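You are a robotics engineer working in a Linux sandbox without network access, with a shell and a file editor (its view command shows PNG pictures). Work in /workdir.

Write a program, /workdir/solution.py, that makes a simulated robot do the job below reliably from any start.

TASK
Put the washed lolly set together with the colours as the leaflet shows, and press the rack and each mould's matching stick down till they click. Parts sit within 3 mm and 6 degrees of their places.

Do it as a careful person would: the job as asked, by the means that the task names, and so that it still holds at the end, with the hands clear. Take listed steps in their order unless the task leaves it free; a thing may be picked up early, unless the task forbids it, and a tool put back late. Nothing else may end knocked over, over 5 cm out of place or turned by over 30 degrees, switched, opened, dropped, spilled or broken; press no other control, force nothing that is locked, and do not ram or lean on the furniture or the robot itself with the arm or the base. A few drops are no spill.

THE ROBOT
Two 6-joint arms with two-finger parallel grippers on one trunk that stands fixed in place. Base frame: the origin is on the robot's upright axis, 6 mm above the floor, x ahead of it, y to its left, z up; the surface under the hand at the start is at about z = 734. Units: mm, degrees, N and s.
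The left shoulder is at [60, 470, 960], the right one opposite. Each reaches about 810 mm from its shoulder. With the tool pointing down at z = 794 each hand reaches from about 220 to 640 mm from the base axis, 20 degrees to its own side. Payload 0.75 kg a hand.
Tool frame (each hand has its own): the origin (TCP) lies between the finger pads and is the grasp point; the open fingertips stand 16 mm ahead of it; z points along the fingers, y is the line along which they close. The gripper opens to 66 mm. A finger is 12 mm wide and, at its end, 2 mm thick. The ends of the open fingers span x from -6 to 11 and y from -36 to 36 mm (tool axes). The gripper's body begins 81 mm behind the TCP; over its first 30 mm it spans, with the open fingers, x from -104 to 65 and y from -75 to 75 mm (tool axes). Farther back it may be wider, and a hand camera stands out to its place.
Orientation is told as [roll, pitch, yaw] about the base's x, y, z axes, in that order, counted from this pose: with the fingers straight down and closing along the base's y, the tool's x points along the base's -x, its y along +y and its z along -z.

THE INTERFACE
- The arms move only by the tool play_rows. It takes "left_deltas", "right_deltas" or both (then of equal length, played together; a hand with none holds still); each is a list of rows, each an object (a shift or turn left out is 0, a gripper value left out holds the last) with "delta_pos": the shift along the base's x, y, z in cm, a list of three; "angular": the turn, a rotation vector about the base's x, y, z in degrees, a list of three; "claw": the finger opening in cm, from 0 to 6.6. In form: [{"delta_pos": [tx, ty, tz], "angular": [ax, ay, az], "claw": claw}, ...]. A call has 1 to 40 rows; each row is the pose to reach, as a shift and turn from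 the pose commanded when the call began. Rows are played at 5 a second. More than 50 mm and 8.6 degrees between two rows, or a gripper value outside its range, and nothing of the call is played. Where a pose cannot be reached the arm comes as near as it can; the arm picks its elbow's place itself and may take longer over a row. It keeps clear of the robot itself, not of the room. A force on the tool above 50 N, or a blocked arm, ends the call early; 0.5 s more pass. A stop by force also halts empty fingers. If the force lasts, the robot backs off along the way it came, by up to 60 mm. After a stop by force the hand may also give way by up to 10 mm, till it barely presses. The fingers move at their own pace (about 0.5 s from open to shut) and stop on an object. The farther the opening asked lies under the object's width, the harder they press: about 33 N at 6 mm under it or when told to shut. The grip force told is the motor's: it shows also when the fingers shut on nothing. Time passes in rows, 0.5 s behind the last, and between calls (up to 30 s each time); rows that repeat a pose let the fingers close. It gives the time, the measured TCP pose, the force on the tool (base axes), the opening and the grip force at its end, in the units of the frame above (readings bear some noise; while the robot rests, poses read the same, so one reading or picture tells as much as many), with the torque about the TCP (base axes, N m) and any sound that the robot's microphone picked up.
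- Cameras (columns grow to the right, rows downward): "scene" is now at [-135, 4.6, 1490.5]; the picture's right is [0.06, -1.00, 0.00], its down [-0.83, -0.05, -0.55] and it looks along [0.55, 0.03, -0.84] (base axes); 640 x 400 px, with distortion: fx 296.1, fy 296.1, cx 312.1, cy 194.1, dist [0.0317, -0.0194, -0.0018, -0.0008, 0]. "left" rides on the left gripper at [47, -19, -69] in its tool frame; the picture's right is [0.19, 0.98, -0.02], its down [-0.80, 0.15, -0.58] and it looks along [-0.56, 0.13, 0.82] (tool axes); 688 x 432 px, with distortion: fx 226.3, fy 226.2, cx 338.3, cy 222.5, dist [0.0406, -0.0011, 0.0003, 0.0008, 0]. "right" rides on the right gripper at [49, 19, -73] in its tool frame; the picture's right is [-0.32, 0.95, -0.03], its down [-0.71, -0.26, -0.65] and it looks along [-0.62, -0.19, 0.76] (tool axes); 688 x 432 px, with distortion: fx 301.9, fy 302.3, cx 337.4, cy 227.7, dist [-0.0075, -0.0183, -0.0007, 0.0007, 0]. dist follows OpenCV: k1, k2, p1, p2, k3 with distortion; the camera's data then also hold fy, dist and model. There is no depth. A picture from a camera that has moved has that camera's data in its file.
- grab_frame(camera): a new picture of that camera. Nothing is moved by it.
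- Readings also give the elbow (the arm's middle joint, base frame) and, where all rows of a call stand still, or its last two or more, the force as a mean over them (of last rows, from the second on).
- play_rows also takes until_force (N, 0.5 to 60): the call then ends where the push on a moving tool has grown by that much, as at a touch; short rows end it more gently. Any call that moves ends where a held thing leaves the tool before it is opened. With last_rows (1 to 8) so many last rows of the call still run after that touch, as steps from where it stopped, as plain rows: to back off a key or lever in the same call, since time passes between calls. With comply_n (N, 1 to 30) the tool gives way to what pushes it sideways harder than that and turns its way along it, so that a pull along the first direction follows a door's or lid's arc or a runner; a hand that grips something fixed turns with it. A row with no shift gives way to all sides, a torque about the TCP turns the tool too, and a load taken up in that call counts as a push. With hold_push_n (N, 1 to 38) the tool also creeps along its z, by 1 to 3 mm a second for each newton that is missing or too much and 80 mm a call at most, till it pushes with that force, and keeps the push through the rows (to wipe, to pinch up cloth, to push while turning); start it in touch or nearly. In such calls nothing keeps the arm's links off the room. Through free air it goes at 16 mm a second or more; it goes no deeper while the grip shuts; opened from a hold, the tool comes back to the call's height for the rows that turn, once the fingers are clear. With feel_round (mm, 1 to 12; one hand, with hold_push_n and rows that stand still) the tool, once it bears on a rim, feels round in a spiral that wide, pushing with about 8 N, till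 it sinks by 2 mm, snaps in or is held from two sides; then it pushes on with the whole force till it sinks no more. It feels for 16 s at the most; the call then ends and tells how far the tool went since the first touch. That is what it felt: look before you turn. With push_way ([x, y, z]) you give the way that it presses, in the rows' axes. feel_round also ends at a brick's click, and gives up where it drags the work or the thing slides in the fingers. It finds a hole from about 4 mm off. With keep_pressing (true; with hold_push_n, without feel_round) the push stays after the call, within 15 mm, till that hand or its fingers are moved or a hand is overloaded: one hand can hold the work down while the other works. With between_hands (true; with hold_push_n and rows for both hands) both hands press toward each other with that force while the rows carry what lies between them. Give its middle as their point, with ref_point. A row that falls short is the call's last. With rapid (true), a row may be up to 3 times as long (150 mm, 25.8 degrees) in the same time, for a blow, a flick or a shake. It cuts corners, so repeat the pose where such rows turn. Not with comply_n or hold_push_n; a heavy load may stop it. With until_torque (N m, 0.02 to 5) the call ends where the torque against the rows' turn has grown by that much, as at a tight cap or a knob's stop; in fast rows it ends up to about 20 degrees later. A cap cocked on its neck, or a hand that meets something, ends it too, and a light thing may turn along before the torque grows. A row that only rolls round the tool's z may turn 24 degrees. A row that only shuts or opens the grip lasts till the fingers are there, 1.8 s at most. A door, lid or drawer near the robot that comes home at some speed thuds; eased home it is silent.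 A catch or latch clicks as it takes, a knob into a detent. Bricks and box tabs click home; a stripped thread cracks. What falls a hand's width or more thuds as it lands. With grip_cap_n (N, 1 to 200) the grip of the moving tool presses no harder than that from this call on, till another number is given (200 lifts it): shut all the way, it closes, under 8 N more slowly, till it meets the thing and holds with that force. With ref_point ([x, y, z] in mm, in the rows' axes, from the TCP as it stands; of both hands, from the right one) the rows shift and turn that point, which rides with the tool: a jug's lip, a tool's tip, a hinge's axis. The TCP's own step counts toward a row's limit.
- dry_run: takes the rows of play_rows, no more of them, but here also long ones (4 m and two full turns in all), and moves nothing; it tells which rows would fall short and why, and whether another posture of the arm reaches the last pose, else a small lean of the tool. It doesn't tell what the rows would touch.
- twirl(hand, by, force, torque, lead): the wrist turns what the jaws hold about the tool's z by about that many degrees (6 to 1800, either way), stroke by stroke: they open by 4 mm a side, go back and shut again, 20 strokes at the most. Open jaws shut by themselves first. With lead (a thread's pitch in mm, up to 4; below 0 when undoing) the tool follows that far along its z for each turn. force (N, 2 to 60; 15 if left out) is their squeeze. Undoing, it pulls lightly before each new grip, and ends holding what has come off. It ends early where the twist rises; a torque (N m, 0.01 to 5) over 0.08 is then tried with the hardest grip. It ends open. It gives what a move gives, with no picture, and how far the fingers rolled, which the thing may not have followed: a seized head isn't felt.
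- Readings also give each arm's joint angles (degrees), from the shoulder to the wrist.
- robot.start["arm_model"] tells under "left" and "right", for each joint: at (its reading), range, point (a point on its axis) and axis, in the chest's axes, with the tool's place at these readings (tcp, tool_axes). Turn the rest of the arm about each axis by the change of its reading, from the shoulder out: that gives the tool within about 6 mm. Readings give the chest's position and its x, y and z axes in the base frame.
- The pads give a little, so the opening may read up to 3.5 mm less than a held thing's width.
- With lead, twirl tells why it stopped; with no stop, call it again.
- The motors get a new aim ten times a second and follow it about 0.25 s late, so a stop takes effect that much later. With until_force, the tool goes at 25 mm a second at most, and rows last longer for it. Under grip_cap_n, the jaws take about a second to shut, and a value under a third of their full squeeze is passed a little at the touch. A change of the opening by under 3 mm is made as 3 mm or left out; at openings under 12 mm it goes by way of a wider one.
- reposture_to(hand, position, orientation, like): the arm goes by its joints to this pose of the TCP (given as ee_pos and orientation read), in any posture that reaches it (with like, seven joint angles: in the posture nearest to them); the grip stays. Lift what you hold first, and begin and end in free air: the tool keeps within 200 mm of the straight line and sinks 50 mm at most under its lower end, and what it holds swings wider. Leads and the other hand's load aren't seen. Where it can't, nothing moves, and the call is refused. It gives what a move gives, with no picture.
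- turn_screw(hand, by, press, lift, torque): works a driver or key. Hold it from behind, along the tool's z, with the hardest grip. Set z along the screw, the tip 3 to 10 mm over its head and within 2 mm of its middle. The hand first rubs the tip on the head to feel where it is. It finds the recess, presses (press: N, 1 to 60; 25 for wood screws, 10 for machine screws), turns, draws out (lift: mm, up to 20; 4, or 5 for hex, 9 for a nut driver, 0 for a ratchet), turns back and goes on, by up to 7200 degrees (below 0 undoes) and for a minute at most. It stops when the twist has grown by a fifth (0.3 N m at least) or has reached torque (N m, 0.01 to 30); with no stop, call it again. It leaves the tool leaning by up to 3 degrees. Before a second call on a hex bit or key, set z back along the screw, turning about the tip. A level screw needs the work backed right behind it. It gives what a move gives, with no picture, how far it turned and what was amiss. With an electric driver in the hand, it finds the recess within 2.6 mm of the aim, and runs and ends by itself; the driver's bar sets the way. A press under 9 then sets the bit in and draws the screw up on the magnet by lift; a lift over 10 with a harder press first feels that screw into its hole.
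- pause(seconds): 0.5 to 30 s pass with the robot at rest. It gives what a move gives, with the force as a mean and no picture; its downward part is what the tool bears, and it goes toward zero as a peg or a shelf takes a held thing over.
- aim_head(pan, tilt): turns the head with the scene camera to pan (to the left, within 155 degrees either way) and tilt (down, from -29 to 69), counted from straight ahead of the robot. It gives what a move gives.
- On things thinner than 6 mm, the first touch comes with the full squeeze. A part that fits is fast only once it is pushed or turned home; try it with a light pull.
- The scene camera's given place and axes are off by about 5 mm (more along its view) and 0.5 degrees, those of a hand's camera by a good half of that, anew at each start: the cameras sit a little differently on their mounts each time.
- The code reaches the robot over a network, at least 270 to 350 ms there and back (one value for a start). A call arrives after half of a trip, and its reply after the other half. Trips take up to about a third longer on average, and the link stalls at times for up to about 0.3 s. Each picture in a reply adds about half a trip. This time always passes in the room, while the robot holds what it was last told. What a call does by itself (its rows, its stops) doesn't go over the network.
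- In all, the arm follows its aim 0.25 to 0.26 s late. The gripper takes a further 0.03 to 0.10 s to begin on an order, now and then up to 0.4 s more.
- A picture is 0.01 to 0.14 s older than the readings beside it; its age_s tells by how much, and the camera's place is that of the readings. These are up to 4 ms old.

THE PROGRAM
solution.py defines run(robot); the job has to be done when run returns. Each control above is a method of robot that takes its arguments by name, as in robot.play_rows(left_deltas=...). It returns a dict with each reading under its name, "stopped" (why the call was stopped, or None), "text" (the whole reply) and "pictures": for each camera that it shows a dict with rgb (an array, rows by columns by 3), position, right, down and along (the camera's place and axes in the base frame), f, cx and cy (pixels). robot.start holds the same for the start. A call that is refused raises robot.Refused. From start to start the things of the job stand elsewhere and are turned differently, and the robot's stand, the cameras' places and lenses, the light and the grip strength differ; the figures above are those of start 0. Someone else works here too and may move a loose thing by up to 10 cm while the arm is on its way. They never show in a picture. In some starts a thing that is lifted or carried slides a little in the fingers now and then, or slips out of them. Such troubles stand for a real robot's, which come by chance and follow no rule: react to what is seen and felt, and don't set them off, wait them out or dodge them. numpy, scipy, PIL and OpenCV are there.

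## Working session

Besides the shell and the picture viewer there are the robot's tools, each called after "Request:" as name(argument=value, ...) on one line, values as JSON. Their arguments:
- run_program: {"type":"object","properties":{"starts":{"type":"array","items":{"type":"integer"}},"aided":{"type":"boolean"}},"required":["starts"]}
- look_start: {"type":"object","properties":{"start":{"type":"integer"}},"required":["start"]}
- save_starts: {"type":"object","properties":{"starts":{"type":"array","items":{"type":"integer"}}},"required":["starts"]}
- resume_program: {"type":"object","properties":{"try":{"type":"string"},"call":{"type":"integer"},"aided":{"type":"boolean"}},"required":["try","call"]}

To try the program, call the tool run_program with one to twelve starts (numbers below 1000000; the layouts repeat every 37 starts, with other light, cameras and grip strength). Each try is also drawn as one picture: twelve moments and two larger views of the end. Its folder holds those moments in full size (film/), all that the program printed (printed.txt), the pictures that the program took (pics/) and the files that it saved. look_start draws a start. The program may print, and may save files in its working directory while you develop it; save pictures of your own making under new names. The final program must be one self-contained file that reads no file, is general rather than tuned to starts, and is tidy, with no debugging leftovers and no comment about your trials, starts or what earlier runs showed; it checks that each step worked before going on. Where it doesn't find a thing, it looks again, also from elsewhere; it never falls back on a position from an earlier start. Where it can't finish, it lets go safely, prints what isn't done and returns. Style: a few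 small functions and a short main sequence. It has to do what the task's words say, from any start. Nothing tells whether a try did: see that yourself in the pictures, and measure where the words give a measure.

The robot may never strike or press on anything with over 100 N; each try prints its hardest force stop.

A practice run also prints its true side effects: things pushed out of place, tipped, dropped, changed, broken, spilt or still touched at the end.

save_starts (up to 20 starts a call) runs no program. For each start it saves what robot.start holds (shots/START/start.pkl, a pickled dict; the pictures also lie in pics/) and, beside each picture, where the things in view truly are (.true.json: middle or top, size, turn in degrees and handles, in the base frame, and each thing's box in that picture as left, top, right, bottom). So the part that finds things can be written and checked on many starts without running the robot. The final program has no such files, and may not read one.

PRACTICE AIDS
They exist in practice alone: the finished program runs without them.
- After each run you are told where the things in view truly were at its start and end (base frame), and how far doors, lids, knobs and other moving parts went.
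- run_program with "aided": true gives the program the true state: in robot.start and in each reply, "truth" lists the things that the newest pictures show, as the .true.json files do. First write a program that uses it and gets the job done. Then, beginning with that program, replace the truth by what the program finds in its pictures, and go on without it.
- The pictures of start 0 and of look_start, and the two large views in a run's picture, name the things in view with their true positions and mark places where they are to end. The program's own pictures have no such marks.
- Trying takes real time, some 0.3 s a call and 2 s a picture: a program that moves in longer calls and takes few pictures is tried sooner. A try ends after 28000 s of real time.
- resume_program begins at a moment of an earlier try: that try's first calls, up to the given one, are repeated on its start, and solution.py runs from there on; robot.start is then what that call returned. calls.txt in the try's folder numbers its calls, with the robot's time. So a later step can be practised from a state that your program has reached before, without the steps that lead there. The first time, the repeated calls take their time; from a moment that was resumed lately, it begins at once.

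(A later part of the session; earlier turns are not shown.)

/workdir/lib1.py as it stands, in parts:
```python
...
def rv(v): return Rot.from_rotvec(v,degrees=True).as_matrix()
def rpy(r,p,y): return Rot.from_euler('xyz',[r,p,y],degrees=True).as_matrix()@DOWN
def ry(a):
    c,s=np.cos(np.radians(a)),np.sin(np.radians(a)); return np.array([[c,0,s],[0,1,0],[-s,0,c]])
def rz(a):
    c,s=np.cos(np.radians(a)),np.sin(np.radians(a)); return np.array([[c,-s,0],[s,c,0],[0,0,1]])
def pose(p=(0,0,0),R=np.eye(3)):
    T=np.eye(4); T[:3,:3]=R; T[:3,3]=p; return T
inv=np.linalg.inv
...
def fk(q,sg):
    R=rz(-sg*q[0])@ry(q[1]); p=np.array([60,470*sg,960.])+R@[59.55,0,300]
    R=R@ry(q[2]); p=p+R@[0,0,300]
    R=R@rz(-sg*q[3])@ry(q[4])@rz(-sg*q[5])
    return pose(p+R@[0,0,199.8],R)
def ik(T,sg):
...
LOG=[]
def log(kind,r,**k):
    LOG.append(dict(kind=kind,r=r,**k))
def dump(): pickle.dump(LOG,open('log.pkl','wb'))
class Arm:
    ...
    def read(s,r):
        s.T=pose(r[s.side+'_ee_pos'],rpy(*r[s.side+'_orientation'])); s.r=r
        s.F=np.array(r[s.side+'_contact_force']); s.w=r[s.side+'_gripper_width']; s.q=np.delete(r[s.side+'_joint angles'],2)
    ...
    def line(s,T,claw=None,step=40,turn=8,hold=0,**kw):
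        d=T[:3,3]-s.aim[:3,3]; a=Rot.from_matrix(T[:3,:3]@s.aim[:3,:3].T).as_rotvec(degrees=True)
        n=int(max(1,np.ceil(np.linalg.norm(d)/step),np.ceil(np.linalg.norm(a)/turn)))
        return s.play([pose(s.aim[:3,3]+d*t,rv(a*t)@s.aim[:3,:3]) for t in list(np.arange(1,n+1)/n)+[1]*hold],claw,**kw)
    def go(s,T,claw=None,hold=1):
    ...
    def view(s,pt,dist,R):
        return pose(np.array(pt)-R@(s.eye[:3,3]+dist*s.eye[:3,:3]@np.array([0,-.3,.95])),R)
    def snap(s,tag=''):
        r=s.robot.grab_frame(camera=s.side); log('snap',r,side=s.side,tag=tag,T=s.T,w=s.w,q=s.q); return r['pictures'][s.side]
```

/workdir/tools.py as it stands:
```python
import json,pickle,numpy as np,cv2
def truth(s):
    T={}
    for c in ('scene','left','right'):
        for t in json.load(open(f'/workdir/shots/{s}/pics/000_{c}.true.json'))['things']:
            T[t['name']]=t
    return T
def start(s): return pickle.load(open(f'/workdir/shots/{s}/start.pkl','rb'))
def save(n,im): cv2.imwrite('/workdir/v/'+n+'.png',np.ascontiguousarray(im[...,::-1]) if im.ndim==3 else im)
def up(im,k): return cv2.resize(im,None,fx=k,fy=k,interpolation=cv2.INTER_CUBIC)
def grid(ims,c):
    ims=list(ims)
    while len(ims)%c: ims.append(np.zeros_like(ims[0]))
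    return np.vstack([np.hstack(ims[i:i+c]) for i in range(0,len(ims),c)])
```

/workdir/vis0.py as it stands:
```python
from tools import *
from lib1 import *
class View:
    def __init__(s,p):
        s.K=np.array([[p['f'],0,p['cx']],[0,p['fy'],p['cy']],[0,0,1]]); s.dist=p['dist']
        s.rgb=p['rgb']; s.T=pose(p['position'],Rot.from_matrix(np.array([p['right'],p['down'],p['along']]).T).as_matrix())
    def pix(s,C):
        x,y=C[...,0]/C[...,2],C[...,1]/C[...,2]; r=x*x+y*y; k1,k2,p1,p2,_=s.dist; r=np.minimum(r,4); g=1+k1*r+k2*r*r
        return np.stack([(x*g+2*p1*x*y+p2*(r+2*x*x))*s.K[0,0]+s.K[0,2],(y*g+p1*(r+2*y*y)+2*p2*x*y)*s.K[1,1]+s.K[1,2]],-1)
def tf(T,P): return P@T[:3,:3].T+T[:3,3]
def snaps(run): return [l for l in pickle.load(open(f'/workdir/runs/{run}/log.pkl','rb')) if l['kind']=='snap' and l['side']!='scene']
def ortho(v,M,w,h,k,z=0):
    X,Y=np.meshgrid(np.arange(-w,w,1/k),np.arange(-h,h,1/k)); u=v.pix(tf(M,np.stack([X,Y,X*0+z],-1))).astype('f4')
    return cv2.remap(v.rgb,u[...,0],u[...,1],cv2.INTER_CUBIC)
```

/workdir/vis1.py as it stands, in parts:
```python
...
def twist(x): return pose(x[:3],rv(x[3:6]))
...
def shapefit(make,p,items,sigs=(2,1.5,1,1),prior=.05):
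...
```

View /workdir/v/a.png

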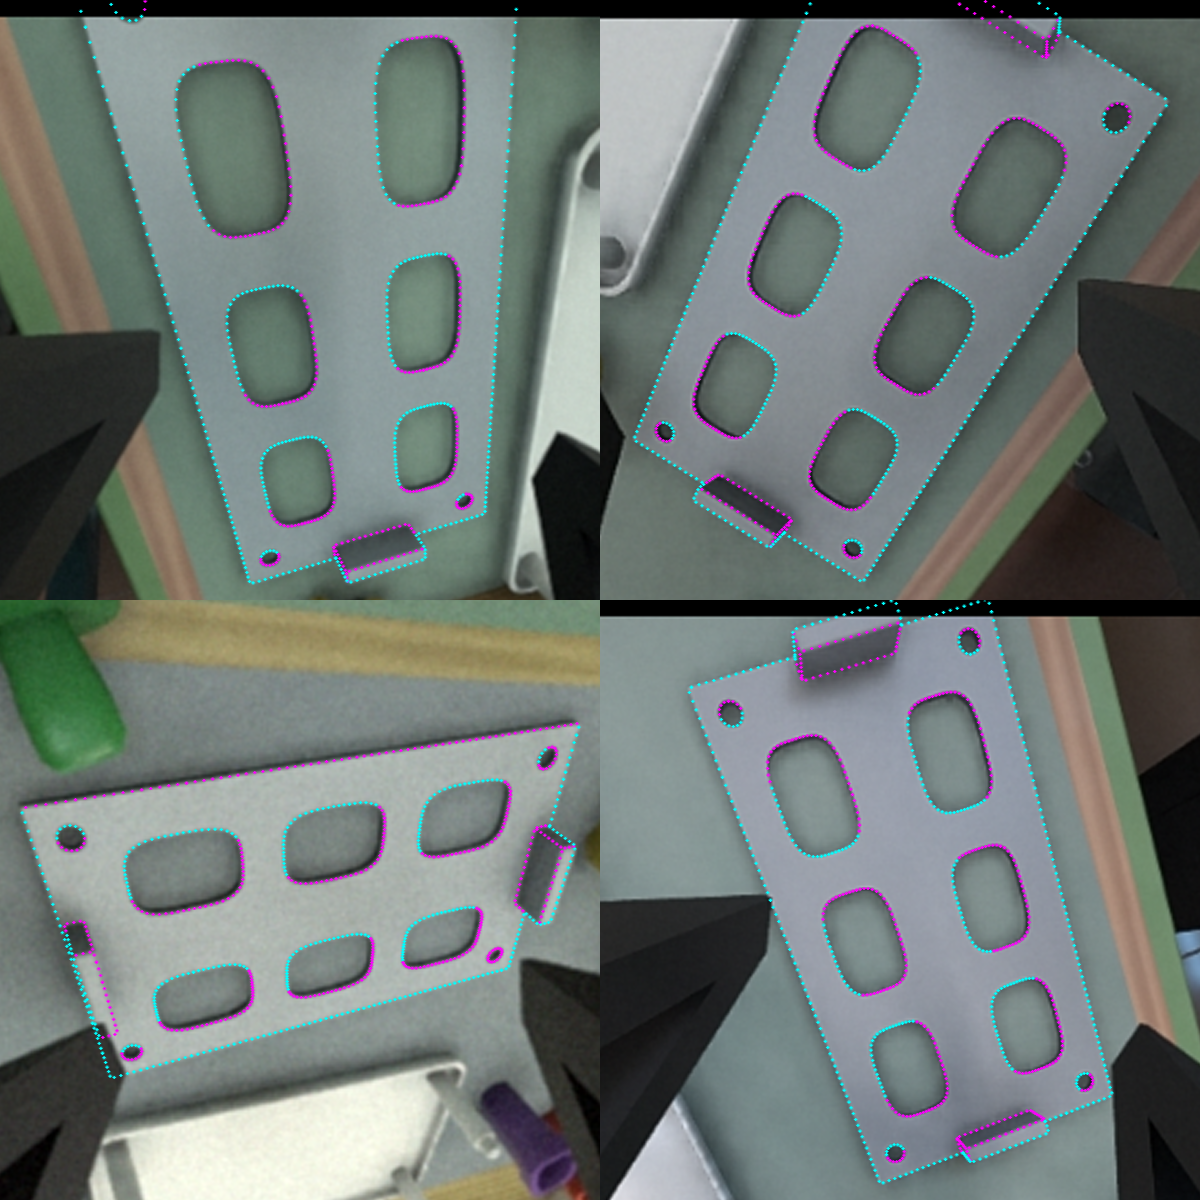

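```bash
cd /workdir
cat > e2.py <<'E'
from vis1 import *
items=pickle.load(open('rackfits.pkl','rb'))
def grav(q,sg):
    T=fk(q,sg); z=T[:3,2]; R=rz(-sg*q[0]); f=R[:,0]; s=np.array([60,470*sg,960.]); e=s+R@ry(q[1])@[59.55,0,300]; w=T[:3,3]-199.8*z; c=w+90*z
    R3=R@ry(q[1]+q[2]); g=np.array([0,0,-1.])
    return np.array([0,((c-s)@f+((w+e)/2-s)@f*.8+(e-s)@f*.5)/1000,((c-e)@f+(w-e)@f*.4)/500,np.cross(z,g)@R3[:,2],np.cross(z,g)@(R3@rz(-sg*q[3]))[:,1],0])
for s in (1,3,20):
    L=pickle.load(open(f'runs/005_start{s}/log.pkl','rb'))
    for side,sg in (('left',1),('right',-1)):
        I=[it for it in items if it[3]==s and it[4]==side]
        mv=[L[i-1] for i,l in enumerate(L) if l['kind']=='snap' and l['side']==side]
        def res(x,mode,full=False):
            out=[];js=[]
            for (v,M,_,_,_,q,T,k,W),m in zip(I,mv):
                M=M.copy(); M[:3,3]*=k*(1+x[0]/100); eye=inv(T)@v.T
                dq=x[1:7]+(x[17:23]*grav(q,sg) if mode>0 else 0)+(x[23:29]*np.sign(m['q']-m['q0']) if mode>1 else 0)
                Tt=fk(q+dq,sg)@inv(fk(q,sg))@T
                To=W@pose(x[13:16],rz(x[16]))@inv(M)@inv(eye@twist(x[7:13]))
                e=np.r_[(To-Tt)[:3,3],Rot.from_matrix(To[:3,:3]@Tt[:3,:3].T).as_rotvec(degrees=True)*4]; out.append(e)
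                if full:
                    a,b=ik(To,sg),ik(Tt,sg)
                    if a is not None and b is not None: js.append(a-b)
            if full: return np.array(out)/[1,1,1,4,4,4],np.array(js)
            return np.r_[np.ravel(out),x[0]/.2,x[1:7]/5,x[7:10]/3,x[10:13]/.4,x[13:17]/.3,x[17:]/5]
        print(s,side,'raw',np.sqrt((res(np.zeros(29),0,True)[0]**2).mean(0)))
        for mode in (0,1,2):
            x=least_squares(res,np.zeros(29),args=(mode,)).x; o,js=res(x,mode,True)
            print('  rms',o.std(0),'js',js.std(0),'dq',x[1:7],'cam',x[7:13],*(['g',x[18:22]] if mode else []),*(['b',x[23:29]] if mode>1 else []))
E
python3 e2.py
```

```text
1 left raw [2.37 2.71 1.54 0.87 1.22 3.01]
  rms [0.31 0.24 0.23 0.05 0.06 0.03] js [0.06 0.05 0.12 0.09 0.09 0.11] dq [-0.45 -0.23  0.04  1.19  0.18  2.03] cam [ 0.08  1.88  4.23 -0.02  0.14  0.09]
  rms [0.29 0.24 0.23 0.05 0.06 0.03] js [0.06 0.05 0.12 0.09 0.1  0.11] dq [-0.45 -0.25  0.07  1.18  0.17  2.03] cam [ 0.08  1.93  4.15 -0.02  0.14  0.09] g [ 0.04 -0.02  0.07 -0.11]
  rms [0.28 0.23 0.21 0.05 0.06 0.03] js [0.06 0.05 0.12 0.09 0.1  0.11] dq [-0.45 -0.33 -0.16  1.19  0.18  2.02] cam [ 0.07  1.9   4.2  -0.02  0.14  0.09] g [ 0.14  0.26  0.04 -0.14] b [ 0.   -0.01  0.02  0.01  0.01 -0.  ]
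1 right raw [3.74 2.99 1.36 0.5  0.48 2.42]
  rms [0.16 0.24 0.19 0.06 0.05 0.03] js [0.03 0.09 0.16 0.08 0.12 0.09] dq [-0.31  0.02 -0.34  0.83  0.59 -2.51] cam [ 1.53  1.91  3.96 -0.21 -0.02 -0.08]
  rms [0.17 0.26 0.18 0.06 0.05 0.03] js [0.03 0.09 0.16 0.08 0.11 0.09] dq [-0.31  0.02 -0.21  0.83  0.57 -2.52] cam [ 1.54  1.88  3.99 -0.21 -0.02 -0.08] g [ 0.   -0.17 -0.01  0.15]
  rms [0.19 0.25 0.18 0.05 0.05 0.03] js [0.03 0.09 0.16 0.08 0.12 0.09] dq [-0.31  0.01 -0.27  0.83  0.56 -2.52] cam [ 1.54  1.92  3.89 -0.21 -0.02 -0.07] g [ 0.02 -0.1   0.01  0.16] b [-0.01 -0.    0.    0.    0.01 -0.  ]
3 left raw [2.88 3.02 5.52 1.87 1.48 1.47]
  rms [0.46 0.34 0.45 0.06 0.07 0.04] js [0.07 0.09 0.23 0.11 0.17 0.17] dq [-0.69 -0.6   0.76  2.4  -0.8  -0.01] cam [-0.12 -0.63 -3.37  0.22 -0.06 -0.07]
  rms [0.4  0.28 0.26 0.05 0.1  0.03] js [0.08 0.12 0.23 0.11 0.18 0.17] dq [-0.7  -1.04  0.28  2.42 -0.8  -0.02] cam [-0.11 -0.75 -3.36  0.25 -0.06 -0.08] g [ 0.46  0.64 -0.14 -0.31]
  rms [0.36 0.21 0.25 0.05 0.09 0.05] js [0.07 0.1  0.2  0.1  0.17 0.16] dq [-0.7  -1.12  0.81  2.42 -0.75  0.  ] cam [-0.07 -0.99 -2.95  0.25 -0.06 -0.08] g [ 0.48 -0.   -0.21 -0.3 ] b [ 0.04 -0.01 -0.02  0.03 -0.01  0.  ]
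3 right raw [3.93 3.55 2.04 2.93 1.96 2.56]
  rms [0.41 0.31 0.36 0.08 0.11 0.07] js [0.09 0.21 0.42 0.15 0.31 0.2 ] dq [ 1.38  0.57 -0.61 -3.88  0.07  4.41] cam [ 2.48 -0.02 -5.93  0.06  0.13  0.07]
  rms [0.36 0.28 0.22 0.06 0.14 0.06] js [0.09 0.22 0.41 0.15 0.31 0.2 ] dq [ 1.38  0.86 -0.76 -3.92  0.07  4.37] cam [ 2.48  0.11 -6.18  0.04  0.13  0.08] g [-0.25  0.12 -0.2   0.1 ]
  rms [0.37 0.24 0.23 0.06 0.13 0.06] js [0.08 0.22 0.41 0.15 0.31 0.19] dq [ 1.39  0.86 -1.05 -3.92  0.06  4.37] cam [ 2.44  0.15 -6.36  0.04  0.13  0.08] g [-0.22  0.46 -0.21  0.13] b [-0.02 -0.01  0.01 -0.01  0.01  0.  ]
20 left raw [4.82 4.65 3.41 0.44 1.59 0.85]
  rms [0.55 0.36 0.7  0.09 0.05 0.05] js [0.07 0.12 0.28 0.08 0.21 0.16] dq [ 0.86 -0.06  0.32 -1.08 -1.49 -0.04] cam [-1.93 -0.36 -5.76 -0.02  0.02  0.07]
  rms [0.49 0.36 0.59 0.1  0.06 0.06] js [0.08 0.15 0.27 0.09 0.2  0.17] dq [ 0.86 -0.4  -0.25 -1.09 -1.5  -0.02] cam [-1.95 -0.44 -5.77 -0.01  0.01  0.05] g [ 0.36  0.76 -0.02  0.01]
  rms [0.46 0.36 0.57 0.11 0.06 0.06] js [0.08 0.15 0.26 0.1  0.2  0.16] dq [ 0.87 -0.42 -0.18 -1.11 -1.46 -0.  ] cam [-1.92 -0.64 -5.5  -0.01  0.01  0.05] g [ 0.34  0.67 -0.08  0.08] b [ 0.03  0.02  0.    0.04  0.01 -0.01]
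20 right raw [1.97 1.59 8.2  0.44 0.41 0.8 ]
  rms [0.51 0.5  0.51 0.08 0.1  0.04] js [0.12 0.11 0.24 0.15 0.19 0.17] dq [ 0.17 -0.21 -0.03  0.01  0.05 -0.82] cam [ 1.04  3.3  -5.26 -0.1   0.17  0.1 ]
  rms [0.49 0.48 0.46 0.08 0.12 0.04] js [0.12 0.12 0.24 0.15 0.2  0.16] dq [ 0.15 -0.54  0.38  0.08  0.08 -0.8 ] cam [ 1.07  3.09 -4.89 -0.09  0.16  0.09] g [ 0.29 -0.45  0.26 -0.09]
  rms [0.45 0.44 0.34 0.09 0.11 0.04] js [0.11 0.11 0.22 0.15 0.19 0.17] dq [ 0.15 -0.34  0.98  0.09  0.08 -0.83] cam [ 1.06  3.13 -4.94 -0.09  0.15  0.09] g [ 0.07 -1.19  0.22 -0.14] b [-0.02  0.03 -0.04 -0.02 -0.04  0.02]
```

```bash
cd /workdir
cat > e3.py <<'E'
from vis1 import *
def jac(q,sg):
    T=fk(q,sg); J=[]
    for e in np.eye(6):
        U=fk(q+e*.01,sg); J.append(np.r_[(U-T)[:3,3]/1000,Rot.from_matrix(U[:3,:3]@T[:3,:3].T).as_rotvec()]/np.radians(.01))
    return np.array(J).T
for s in (1,3,20):
  L=pickle.load(open(f'runs/005_start{s}/log.pkl','rb'))
  for side,sg in (('left',1),('right',-1)):
    M=[l for l in L if l['kind']=='move' and l['side']==side and l['qa'] is not None][-16:]
    e=np.array([ik(l['T'],sg)-l['qa'] for l in M]); tau=np.array([jac(l['q'],sg).T@np.r_[l['r'][side+'_contact_force'],l['r'][side+'_ft_torque']] for l in M])
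    print(s,side,' | '.join('k %.2f b %.2f r %.2f [%.2f %.2f]'%(*np.polyfit(e[:,j],tau[:,j],1),np.corrcoef(e[:,j],tau[:,j])[0,1],e[:,j].min(),e[:,j].max()) for j in range(6)))
E
python3 e3.py; python3 -c "
from vis0 import *
ims=[]
for s in range(6,18):
    v=View(start(s)['pictures']['scene']); im=ortho(v,inv(v.T)@pose([540,0,740],np.array([[0,-1,0],[-1,0,0],[0,0,-1]])),620,380,.42); cv2.putText(im,str(s),(2,14),0,.5,(255,255,0)); ims.append(im)
save('a',grid(ims,3))"
```

```text
1 left k 1.23 b 0.01 r 0.73 [-0.39 0.30] | k -1.00 b 0.87 r -0.68 [-0.32 1.00] | k 2.57 b -3.32 r 0.65 [-0.84 1.41] | k -0.11 b 0.02 r -0.25 [-0.23 0.84] | k -1.09 b -1.68 r -0.37 [-0.66 0.60] | k 0.01 b -0.02 r 0.07 [-0.67 0.20]
1 right k 0.53 b -0.11 r 0.24 [-0.21 0.22] | k -0.46 b 0.45 r -0.65 [-1.36 1.13] | k 5.62 b -3.76 r 0.89 [-0.20 1.40] | k 0.17 b 0.01 r 0.33 [-0.51 0.27] | k -2.61 b -0.87 r -0.56 [-0.77 0.57] | k -0.00 b -0.01 r -0.03 [-0.33 0.47]
3 left k 0.40 b 0.06 r 0.26 [-0.40 0.20] | k -0.21 b 0.66 r -0.17 [-1.43 1.27] | k 3.78 b -3.81 r 0.86 [-0.57 1.84] | k 0.01 b 0.01 r 0.02 [-0.07 0.75] | k -3.03 b -1.64 r -0.68 [-0.86 0.24] | k 0.03 b 0.01 r 0.21 [-0.82 0.07]
3 right k 0.90 b 0.15 r 0.42 [-0.33 0.15] | k -0.42 b 0.25 r -0.68 [-1.66 1.14] | k 4.64 b -3.63 r 0.95 [0.02 1.75] | k 0.34 b -0.07 r 0.28 [-0.05 0.35] | k -3.27 b -0.65 r -0.70 [-0.87 0.30] | k 0.08 b 0.00 r 0.59 [-0.66 0.35]
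20 left k 0.11 b -0.04 r 0.07 [-0.43 0.24] | k -0.23 b 0.57 r -0.20 [-1.40 1.25] | k 3.95 b -2.32 r 0.81 [-1.10 1.40] | k 0.21 b -0.05 r 0.24 [0.01 0.57] | k -2.63 b -1.09 r -0.46 [-0.58 0.59] | k 0.01 b 0.01 r 0.12 [-0.51 0.39]
20 right k 0.58 b 0.11 r 0.29 [-0.41 0.18] | k -0.85 b 0.22 r -0.87 [-1.48 1.13] | k 4.31 b -3.19 r 0.92 [-0.15 1.88] | k 0.21 b -0.10 r 0.25 [0.09 0.55] | k -2.44 b -0.43 r -0.61 [-1.04 0.42] | k 0.08 b 0.00 r 0.64 [-0.75 0.26]
```

View /workdir/v/a.png

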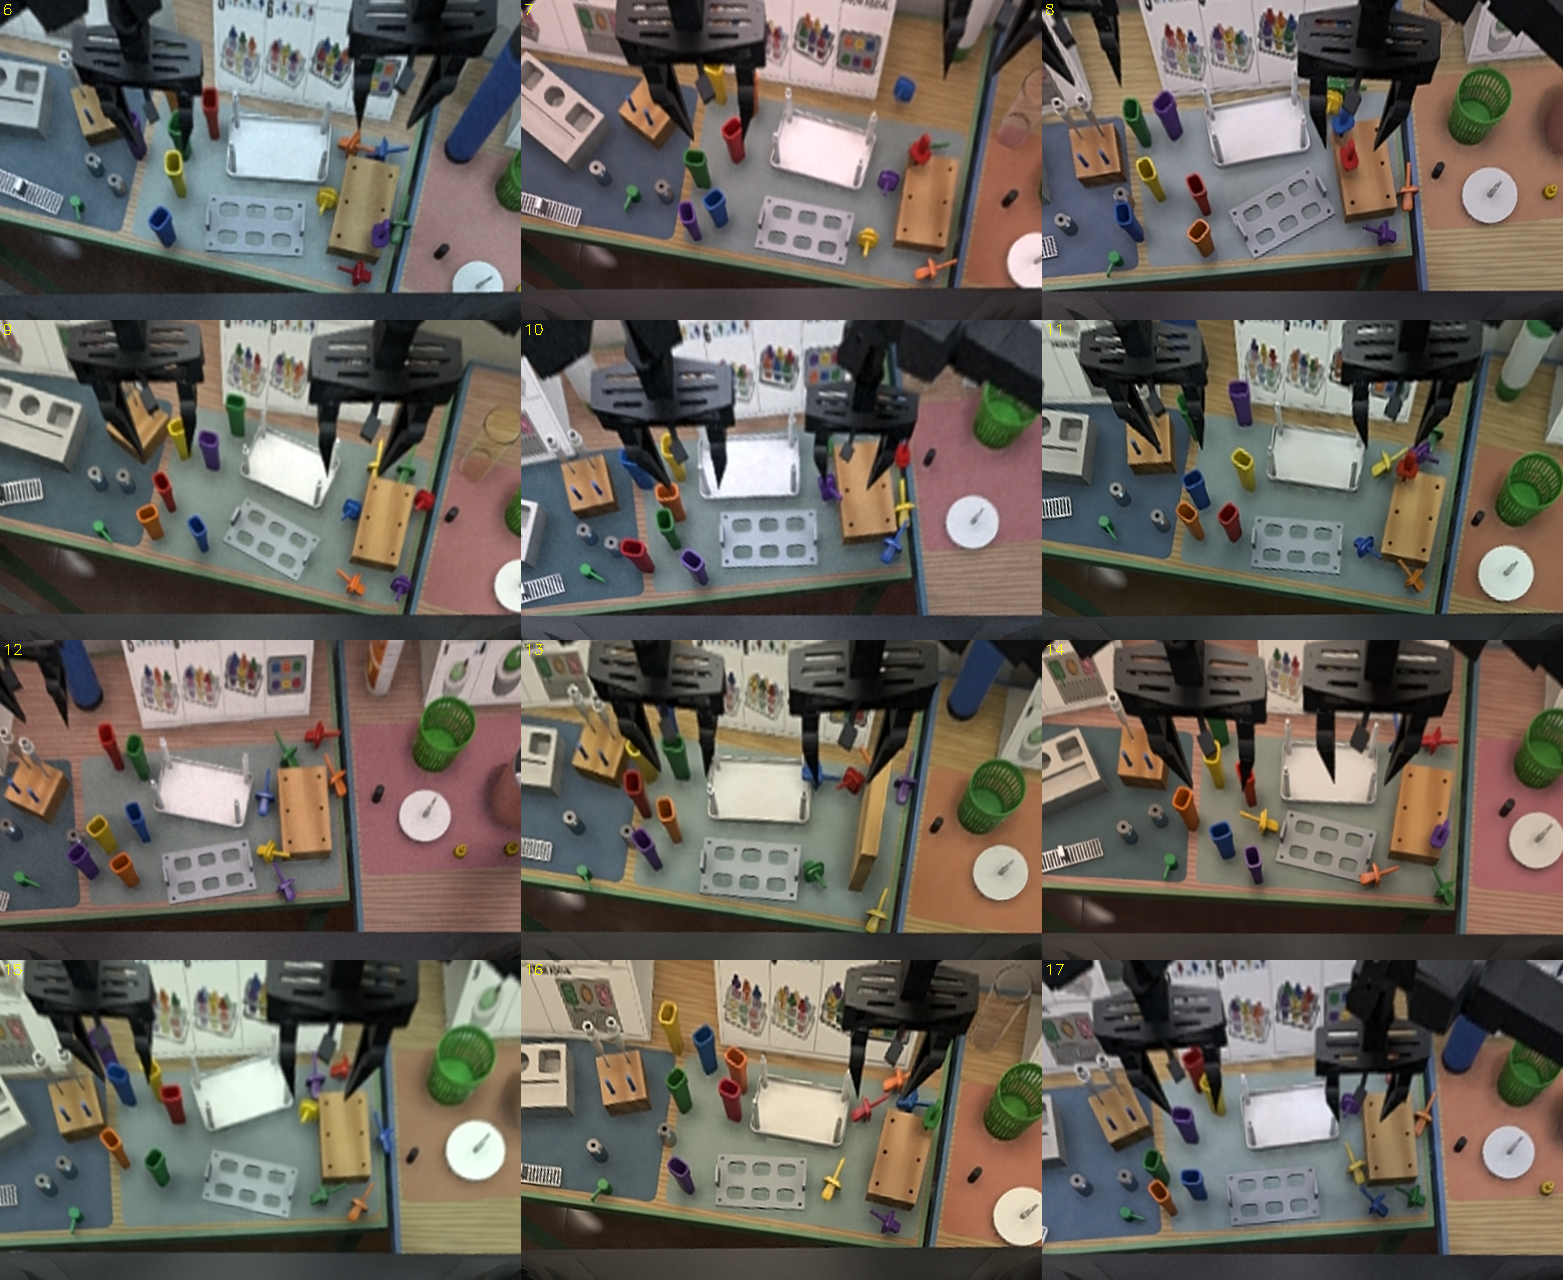

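```bash
cd /workdir && mkdir -p src && cat > src/a_geometry.py <<'E'
"""Puts the lolly set together: rack onto the stand, moulds into the rack, sticks into the moulds."""
import itertools

import cv2
import numpy as np
from numpy.linalg import inv, norm
from scipy import ndimage
from scipy.optimize import least_squares, linear_sum_assignment
from scipy.spatial import cKDTree
from scipy.spatial.transform import Rotation

# ---------------------------------------------------------------- geometry (mm and degrees)

X, Y, Z = np.eye(3)


def unit(v):
    return v / (norm(v, axis=-1, keepdims=True) + 1e-12)


def shift(x=0, y=0, z=0):
    pose = np.eye(4)
    pose[:3, 3] = x, y, z
    return pose


def turn(axis, angle=1):
    """Pose that turns about an axis; an array of angles gives a stack of poses."""
    pose = np.zeros(np.shape(angle) + (4, 4))
    pose[..., :3, :3] = Rotation.from_rotvec(np.multiply.outer(angle, axis), degrees=True).as_matrix()
    pose[..., 3, 3] = 1
    return pose


def twist(step):
    return shift(*step[:3]) @ turn(step[3:6])


def untwist(pose):
    return np.r_[pose[:3, 3], Rotation.from_matrix(pose[:3, :3]).as_rotvec(degrees=True)]


def apart(a, b):
    """Distance and angle between two poses."""
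    step = untwist(inv(a) @ b)
    return norm(step[:3]), norm(step[3:])


def frame(origin, z_axis, x_hint):
    z_axis = unit(np.asarray(z_axis, float))
    y_axis = unit(np.cross(z_axis, x_hint))
    pose = shift(*origin)
    pose[:3, :3] = np.c_[np.cross(y_axis, z_axis), y_axis, z_axis]
    return pose


def moved(pose, points):
    return points @ pose[:3, :3].T + pose[:3, 3]


def lattice(*axes):
    return np.stack(np.meshgrid(*axes, indexing="ij"), -1)


E
cat > src/b_shapes.py <<'E'
# ---------------------------------------------------------------- shapes of the parts


class Loft:
    """Solid or cavity through rings (z, half length, half width); power 2 is round, SQUARE has corners."""

    SQUARE = 60

    def __init__(self, rings, power=2, at=(0, 0), hollow=False):
        self.rings, self.power, self.at, self.hollow = np.array(rings, float), power, np.array(at, float), hollow

    def scaled(self, scale):
        return Loft(self.rings * scale, self.power, self.at * scale, self.hollow)

    def edges(self):
        """For each edge: its two ends and the normals of the two faces that meet there."""
        if self.power == self.SQUARE:
            outline = np.array([[1., 1], [-1, 1], [-1, -1], [1, -1]])
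        else:
            angles = np.linspace(0, 2 * np.pi, 32 if self.rings[:, 1].max() > 8 else 16, endpoint=False)
            outline = np.c_[np.cos(angles), np.sin(angles)]
            outline /= norm(outline, self.power, axis=1, keepdims=True)
        start = np.array([np.c_[outline * (a, b) + self.at, np.full(len(outline), z)] for z, a, b in self.rings])
        end = np.roll(start, -1, 1)
        sides = unit(np.cross(end[1:] - start[:-1], start[1:] - end[:-1])) * (-1 if self.hollow else 1)
        top = np.zeros_like(start[:1]) + Z
        faces = np.concatenate([-top, sides, top])
        around = np.stack([start, end, faces[:-1], faces[1:]], 2)
        along = np.stack([start[:-1], start[1:], sides, np.roll(sides, 1, 1)], 2)
        return np.concatenate([around, along]).reshape(-1, 4, 3)

    def holds(self, points, margin):
        z, a, b = self.rings.T
        x, y = np.abs(points[:, :2] - self.at).T
        inside = (points[:, 2] > z[0] - margin) & (points[:, 2] < z[-1] + margin)
        inside &= (x < a.max() + margin) & (y < b.max() + margin)
        height = points[inside, 2]
        x, y = x[inside] / (np.interp(height, z, a) + margin), y[inside] / (np.interp(height, z, b) + margin)
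        inside[inside] = x ** self.power + y ** self.power < 1
        return inside


E
cat > dev.py <<'E'

# ---- development harness
import pickle as _pk, sys as _sys, time as _time, traceback as _tb
class Recorder:
    def __init__(s,robot):
        s._r=robot; s.start=robot.start; s.Refused=robot.Refused; s.f=open('rec.pkl','wb'); s.n=0; s.t=0; s.truth={}; s._put('start',{},robot.start)
    def _put(s,name,kw,r):
        if isinstance(r,dict):
            s.t=r.get('t',s.t)
            for t in r.get('truth',[]): s.truth[t['name']]=t
            r=dict(r); r['pictures']={c:{k:v for k,v in p.items() if k!='rgb'} for c,p in r['pictures'].items()}
        _pk.dump((name,kw,r,s.n),s.f); s.f.flush()
    def __getattr__(s,name):
        def call(**kw):
            s.n+=1
            try: r=getattr(s._r,name)(**kw)
            except s.Refused as e:
                s._put(name,kw,str(e)); print('REFUSED',name,e); raise
            s._put(name,kw,r)
            if name not in('grab_frame','dry_run'):
                extra=[l for l in r['text'].split('\n') if not l.startswith(('left_','right_','chest','head','t:')) and 'joints allow' not in l]
                if extra or r['stopped']: print(f'   [{s.n} t{s.t}]',r['stopped'],extra)
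            return r
        return call
_run=run
def run(robot):
    global REC
    np.set_printoptions(precision=2,suppress=True,linewidth=200)
    out=_sys.stdout; _sys.stdout=open('log.txt','w',buffering=1); t=_time.time(); c=_time.process_time()
    REC=Recorder(robot)
    try: _run(REC)
    except Exception: _tb.print_exc(file=_sys.stdout); print('CRASH',_tb.format_exc()[-300:],file=out)
    finally: _sys.stdout.close(); _sys.stdout=out
    print('real %.0f cpu %.0f'%(_time.time()-t,_time.process_time()-c), open('log.txt').read()[-150:].split('\n')[-2:])
E
cat lib1.py > solution.py; cat >> solution.py <<'E'
def run(robot):
    import sys; sys.stdout=open('log.txt','w',buffering=1)
    log('start',robot.start)
    L,R=Arm(robot,'left'),Arm(robot,'right')
    tr={t['name']:t for t in robot.start['truth']}
    rack=np.array(tr['lolly rack']['centre'])
    park=lambda A:A.go(pose([300,520*A.sg,1080],rpy(0,0,0)))
    park(L); park(R)
    for pan in (-22,22,0):
        robot.aim_head(pan=pan,tilt=48); log('snap',robot.grab_frame(camera='scene'),side='scene')
    rng=np.random.default_rng(1)
    for A in (L,R):
        for y,xs in ((400,(230,310,390,470,550,630)),(170,(630,550,470,390,310,230))):
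            for x in xs:
                for pitch in range(0,60,5):
                    T=pose([x-np.sin(np.radians(pitch))*250,y*A.sg,740+250*np.cos(np.radians(pitch))],rpy(0,-pitch,0))
                    q=ik(T,A.sg)
                    if q is not None and q[2]>30: A.go(T); A.snap('survey'); break
        for yaw in np.linspace(-110,110,7):
            for k in range(200):
                T=A.view(rack,rng.uniform(230,300),rpy(rng.uniform(-30,30),rng.uniform(-25,35),yaw-A.sg*50))
                if ik(T,A.sg) is not None and T[2,3]>880 and T[0,3]>280 and ik(T,A.sg)[4]>30 and abs(ik(T,A.sg)[5]-A.q[5])<170:
                    A.go(T); A.snap('rack'); break
        park(A)
    if tr['lolly rack']['centre'][0]==372:
        L.go(pose([380,120,950],rpy(0,0,0)))
        R.go(pose([380,-170,1000],rpy(70,0,0)@rz(-90)))
        for yaw in (-135,-90,-45,0,45,90):
            L.go(pose([380,120,950],rpy(0,0,yaw))); R.snap('hand'); LOG[-1]['other']=L.T
        for w in (66,50,35,20,0):
            L.go(L.aim,w,hold=3); R.go(R.aim,w,hold=3); L.snap('fing'); R.snap('fing')
    dump()
E
```

```text
(no output)
```

Request:
run_program(starts=[0,13,35,10], aided=true)

```text
start 0: the program ran to its end; ended at 164 s after 120 calls; force stops 0; side effects: none; picture: runs/006_start0/film.png
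truly, at the start (base frame, mm): lolly stand middle [547.0, 101.0, 768.0], turned -96.0 degrees; yellow lolly mould middle [311.0, 298.0, 768.0], turned -173.0 degrees; green lolly mould middle [656.0, 429.0, 767.0], turned -172.0 degrees; red lolly mould middle [471.0, 340.0, 768.0], turned -12.0 degrees; purple lolly mould middle [407.0, 320.0, 768.0], turned -59.0 degrees; orange lolly mould middle [551.0, 265.0, 768.0], turned -140.0 degrees; blue lolly mould middle [632.0, 346.0, 768.0], turned -94.0 degrees; lolly rack middle [372.0, 148.0, 746.0], turned 99.0 degrees; yellow lolly stick middle [312.0, -110.0, 754.0], turned 40.0 degrees; green lolly stick middle [596.0, -132.0, 754.0], turned -38.0 degrees; red lolly stick middle [532.0, -94.0, 780.0], turned 54.0 degrees; purple lolly stick middle [605.0, -203.0, 752.0], turned -153.0 degrees; orange lolly stick middle [476.0, -191.0, 768.0], turned 13.0 degrees; blue lolly stick middle [343.0, -186.0, 754.0], turned -125.0 degrees; pump collar middle [400.0, 431.0, 750.0], turned 91.0 degrees; pump barrel middle [567.0, 517.0, 789.0], turned -117.0 degrees
truly, at the end (base frame, mm): lolly stand middle [547.0, 101.0, 768.0], turned -96.0 degrees; yellow lolly mould middle [311.0, 298.0, 768.0], turned -173.0 degrees; green lolly mould middle [656.0, 429.0, 767.0], turned -172.0 degrees; red lolly mould middle [471.0, 340.0, 768.0], turned -12.0 degrees; purple lolly mould middle [407.0, 320.0, 768.0], turned -59.0 degrees; orange lolly mould middle [551.0, 265.0, 768.0], turned -140.0 degrees; blue lolly mould middle [632.0, 346.0, 768.0], turned -94.0 degrees; lolly rack middle [372.0, 148.0, 746.0], turned 99.0 degrees; yellow lolly stick middle [312.0, -110.0, 754.0], turned 40.0 degrees; green lolly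 stick middle [596.0, -132.0, 754.0], turned -38.0 degrees; red lolly stick middle [532.0, -94.0, 780.0], turned 54.0 degrees; purple lolly stick middle [605.0, -203.0, 752.0], turned -153.0 degrees; orange lolly stick middle [476.0, -191.0, 768.0], turned 13.0 degrees; blue lolly stick middle [343.0, -186.0, 754.0], turned -125.0 degrees; stick block middle [460.0, -134.0, 748.0], turned -89.0 degrees; crank grip middle [507.0, -329.0, 748.0], turned 126.0 degrees

start 13: the program ran to its end; ended at 116 s after 86 calls; force stops 0; side effects: none; picture: runs/006_start13/film.png
truly, at the start (base frame, mm): lolly stand middle [550.0, 47.0, 776.0], turned -93.0 degrees; yellow lolly mould middle [590.0, 305.0, 775.0], turned 132.0 degrees; green lolly mould middle [594.0, 230.0, 775.0], turned -96.0 degrees; red lolly mould middle [508.0, 315.0, 775.0], turned 7.0 degrees; purple lolly mould middle [386.0, 295.0, 775.0], turned 37.0 degrees; orange lolly mould middle [451.0, 245.0, 775.0], turned 12.0 degrees; blue lolly mould middle [686.0, 252.0, 775.0], turned 33.0 degrees; lolly rack middle [370.0, 69.0, 752.0], turned -95.0 degrees; yellow lolly stick middle [263.0, -227.0, 760.0], turned -109.0 degrees; green lolly stick middle [344.0, -84.0, 760.0], turned -64.0 degrees; red lolly stick middle [558.0, -162.0, 760.0], turned 42.0 degrees; purple lolly stick middle [568.0, -292.0, 760.0], turned -99.0 degrees; orange lolly stick middle [593.0, -214.0, 760.0], turned -42.0 degrees; blue lolly stick middle [577.0, -97.0, 754.0], turned -176.0 degrees; stick block middle [425.0, -194.0, 799.0], turned 81.0 degrees; pump collar middle [438.0, 348.0, 754.0], turned 116.0 degrees
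truly, at the end (base frame, mm): lolly stand middle [550.0, 47.0, 776.0], turned -93.0 degrees; yellow lolly mould middle [590.0, 305.0, 775.0], turned 132.0 degrees; green lolly mould middle [594.0, 230.0, 775.0], turned -96.0 degrees; red lolly mould middle [508.0, 315.0, 775.0], turned 7.0 degrees; purple lolly mould middle [386.0, 295.0, 775.0], turned 37.0 degrees; orange lolly mould middle [451.0, 245.0, 775.0], turned 12.0 degrees; blue lolly mould middle [686.0, 252.0, 775.0], turned 33.0 degrees; lolly rack middle [370.0, 69.0, 752.0], turned -95.0 degrees; yellow lolly stick middle [263.0, -227.0, 760.0], turned -109.0 degrees; green lolly stick middle [344.0, -84.0, 760.0], turned -64.0 degrees; red lolly stick middle [558.0, -162.0, 760.0], turned 42.0 degrees; purple lolly stick middle [568.0, -292.0, 760.0], turned -99.0 degrees; orange lolly stick middle [593.0, -214.0, 760.0], turned -42.0 degrees; blue lolly stick middle [577.0, -97.0, 754.0], turned -176.0 degrees; green pump head middle [340.0, 451.0, 748.0], turned -66.0 degrees; drive plate middle [359.0, -519.0, 766.0], turned -133.0 degrees

start 35: the program ran to its end; ended at 114 s after 86 calls; force stops 0; side effects: none; picture: runs/006_start35/film.png
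truly, at the start (base frame, mm): lolly stand middle [565.0, -23.0, 782.0], turned -102.0 degrees; purple lolly mould middle [444.0, 236.0, 781.0], turned -166.0 degrees; yellow lolly mould middle [482.0, 171.0, 781.0], turned -55.0 degrees; green lolly mould middle [596.0, 239.0, 781.0], turned 89.0 degrees; red lolly mould middle [407.0, 316.0, 781.0], turned 21.0 degrees; orange lolly mould middle [604.0, 165.0, 781.0], turned -17.0 degrees; blue lolly mould middle [682.0, 179.0, 781.0], turned 157.0 degrees; lolly rack middle [398.0, 1.0, 758.0], turned -105.0 degrees; purple lolly stick middle [636.0, -292.0, 766.0], turned 43.0 degrees; yellow lolly stick middle [267.0, -176.0, 766.0], turned 123.0 degrees; green lolly stick middle [580.0, -195.0, 760.0], turned 163.0 degrees; red lolly stick middle [432.0, -406.0, 772.0], turned -10.0 degrees; orange lolly stick middle [573.0, -258.0, 762.0], turned 18.0 degrees; blue lolly stick middle [535.0, -173.0, 769.0], turned -58.0 degrees; stick block middle [430.0, -228.0, 760.0], turned -104.0 degrees; crank grip middle [378.0, -379.0, 759.0], turned 50.0 degrees
truly, at the end (base frame, mm): lolly stand middle [565.0, -23.0, 782.0], turned -102.0 degrees; purple lolly mould middle [444.0, 236.0, 781.0], turned -166.0 degrees; yellow lolly mould middle [482.0, 171.0, 781.0], turned -55.0 degrees; green lolly mould middle [596.0, 239.0, 781.0], turned 89.0 degrees; red lolly mould middle [407.0, 316.0, 781.0], turned 21.0 degrees; orange lolly mould middle [604.0, 165.0, 781.0], turned -17.0 degrees; blue lolly mould middle [682.0, 179.0, 781.0], turned 157.0 degrees; lolly rack middle [398.0, 1.0, 758.0], turned -105.0 degrees; purple lolly stick middle [636.0, -292.0, 766.0], turned 43.0 degrees; yellow lolly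 stick middle [267.0, -176.0, 766.0], turned 123.0 degrees; green lolly stick middle [580.0, -195.0, 760.0], turned 163.0 degrees; red lolly stick middle [432.0, -406.0, 772.0], turned -10.0 degrees; orange lolly stick middle [573.0, -258.0, 762.0], turned 18.0 degrees; blue lolly stick middle [535.0, -173.0, 769.0], turned -58.0 degrees; drive plate middle [292.0, -441.0, 770.0], turned -74.0 degrees; idler gear middle [200.0, -551.0, 753.0], turned -151.0 degrees

start 10: the program ran to its end; ended at 113 s after 86 calls; force stops 0; side effects: none; picture: runs/006_start10/film.png
truly, at the start (base frame, mm): lolly stand middle [572.0, 75.0, 768.0], turned -88.0 degrees; orange lolly mould middle [461.0, 248.0, 768.0], turned -82.0 degrees; blue lolly mould middle [538.0, 326.0, 768.0], turned -97.0 degrees; green lolly mould middle [400.0, 254.0, 768.0], turned 10.0 degrees; purple lolly mould middle [312.0, 194.0, 768.0], turned 54.0 degrees; yellow lolly mould middle [563.0, 242.0, 768.0], turned 1.0 degrees; red lolly mould middle [339.0, 324.0, 768.0], turned -100.0 degrees; lolly rack middle [406.0, 30.0, 744.0], turned -89.0 degrees; orange lolly stick middle [679.0, -183.0, 752.0], turned 137.0 degrees; blue lolly stick middle [387.0, -268.0, 752.0], turned -120.0 degrees; green lolly stick middle [644.0, -97.0, 752.0], turned -58.0 degrees; purple lolly stick middle [503.0, -115.0, 759.0], turned 32.0 degrees; yellow lolly stick middle [474.0, -286.0, 752.0], turned -78.0 degrees; red lolly stick middle [607.0, -291.0, 743.0], turned -173.0 degrees; stick block middle [504.0, -196.0, 747.0], turned -84.0 degrees; crank grip middle [592.0, -352.0, 745.0], turned 78.0 degrees
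truly, at the end (base frame, mm): lolly stand middle [572.0, 75.0, 768.0], turned -88.0 degrees; orange lolly mould middle [461.0, 248.0, 768.0], turned -82.0 degrees; blue lolly mould middle [538.0, 326.0, 768.0], turned -97.0 degrees; green lolly mould middle [400.0, 254.0, 768.0], turned 10.0 degrees; purple lolly mould middle [312.0, 194.0, 768.0], turned 54.0 degrees; yellow lolly mould middle [563.0, 242.0, 768.0], turned 1.0 degrees; red lolly mould middle [339.0, 324.0, 768.0], turned -100.0 degrees; lolly rack middle [406.0, 30.0, 744.0], turned -89.0 degrees; orange lolly stick middle [679.0, -183.0, 752.0], turned 137.0 degrees; blue lolly stick middle [387.0, -268.0, 752.0], turned -120.0 degrees; green lolly stick middle [644.0, -97.0, 752.0], turned -58.0 degrees; purple lolly stick middle [503.0, -115.0, 759.0], turned 32.0 degrees; yellow lolly stick middle [474.0, -286.0, 752.0], turned -78.0 degrees; red lolly stick middle [607.0, -291.0, 743.0], turned -173.0 degrees; green pump head middle [315.0, 446.0, 741.0], turned -32.0 degrees; pump collar middle [409.0, 458.0, 746.0], turned 149.0 degrees
```

```bash
cd /workdir; grep -h "reach" runs/006*/log.txt | cut -c1-330 | head; python3 -c "
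from vis1 import *
S=snaps('006_start0')
ims=[]
for l in S:
    if l['tag']=='hand':
        v=View(l['r']['pictures']['right']); T=l['other']; c=tf(inv(T),v.T[:3,3]); a=np.round(np.degrees(np.arctan2(c[1],c[0]))/45)*45; print(a,c)
        M=inv(v.T)@T@pose(R=rz(a+90))@pose([0,0,-120],rv([90,0,0])); im=ortho(v,M,130,160,1.8); im=(255*(im/255.)**.5).astype('u1')
        for x in range(-120,121,40): cv2.line(im,(int((x+130)*1.8),0),(int((x+130)*1.8),999),(255,255,0) if x else (255,0,0))
        for z in range(-280,41,40): cv2.line(im,(0,int((z+280)*1.8)),(999,int((z+280)*1.8)),(255,255,0) if z else (255,0,0))
        ims.append(im)
save('a',grid(ims,3))
save('b',grid([(255*(l['r']['pictures'][l['side']]['rgb']/255.)**.5).astype('u1') for l in S if l['tag']=='fing' and (l['w']>60 or l['w']<5)],2))
"
```

```text
l t 42.5 aim [419.4  34.6 945.4] err [-5.8  1.   4.8] dq [ 0.31  2.73 -6.21  0.16  5.13  3.24] F [-1.9  2.5  0.8] w 66.1 None ['left hand out of reach, approached as far as the arm can: row 20 (row 20: the arm is stretched; short by 5.0 mm and 3.0 degrees)']
135.0 [-280.46  258.13  -35.74]
-180.0 [-379.69  -15.3   -36.02]
-135.0 [-256.53 -281.5   -39.54]
-90.0 [  15.92 -380.28  -46.73]
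-45.0 [ 279.3  -259.25  -51.45]
0.0 [379.83  14.17 -47.07]
```

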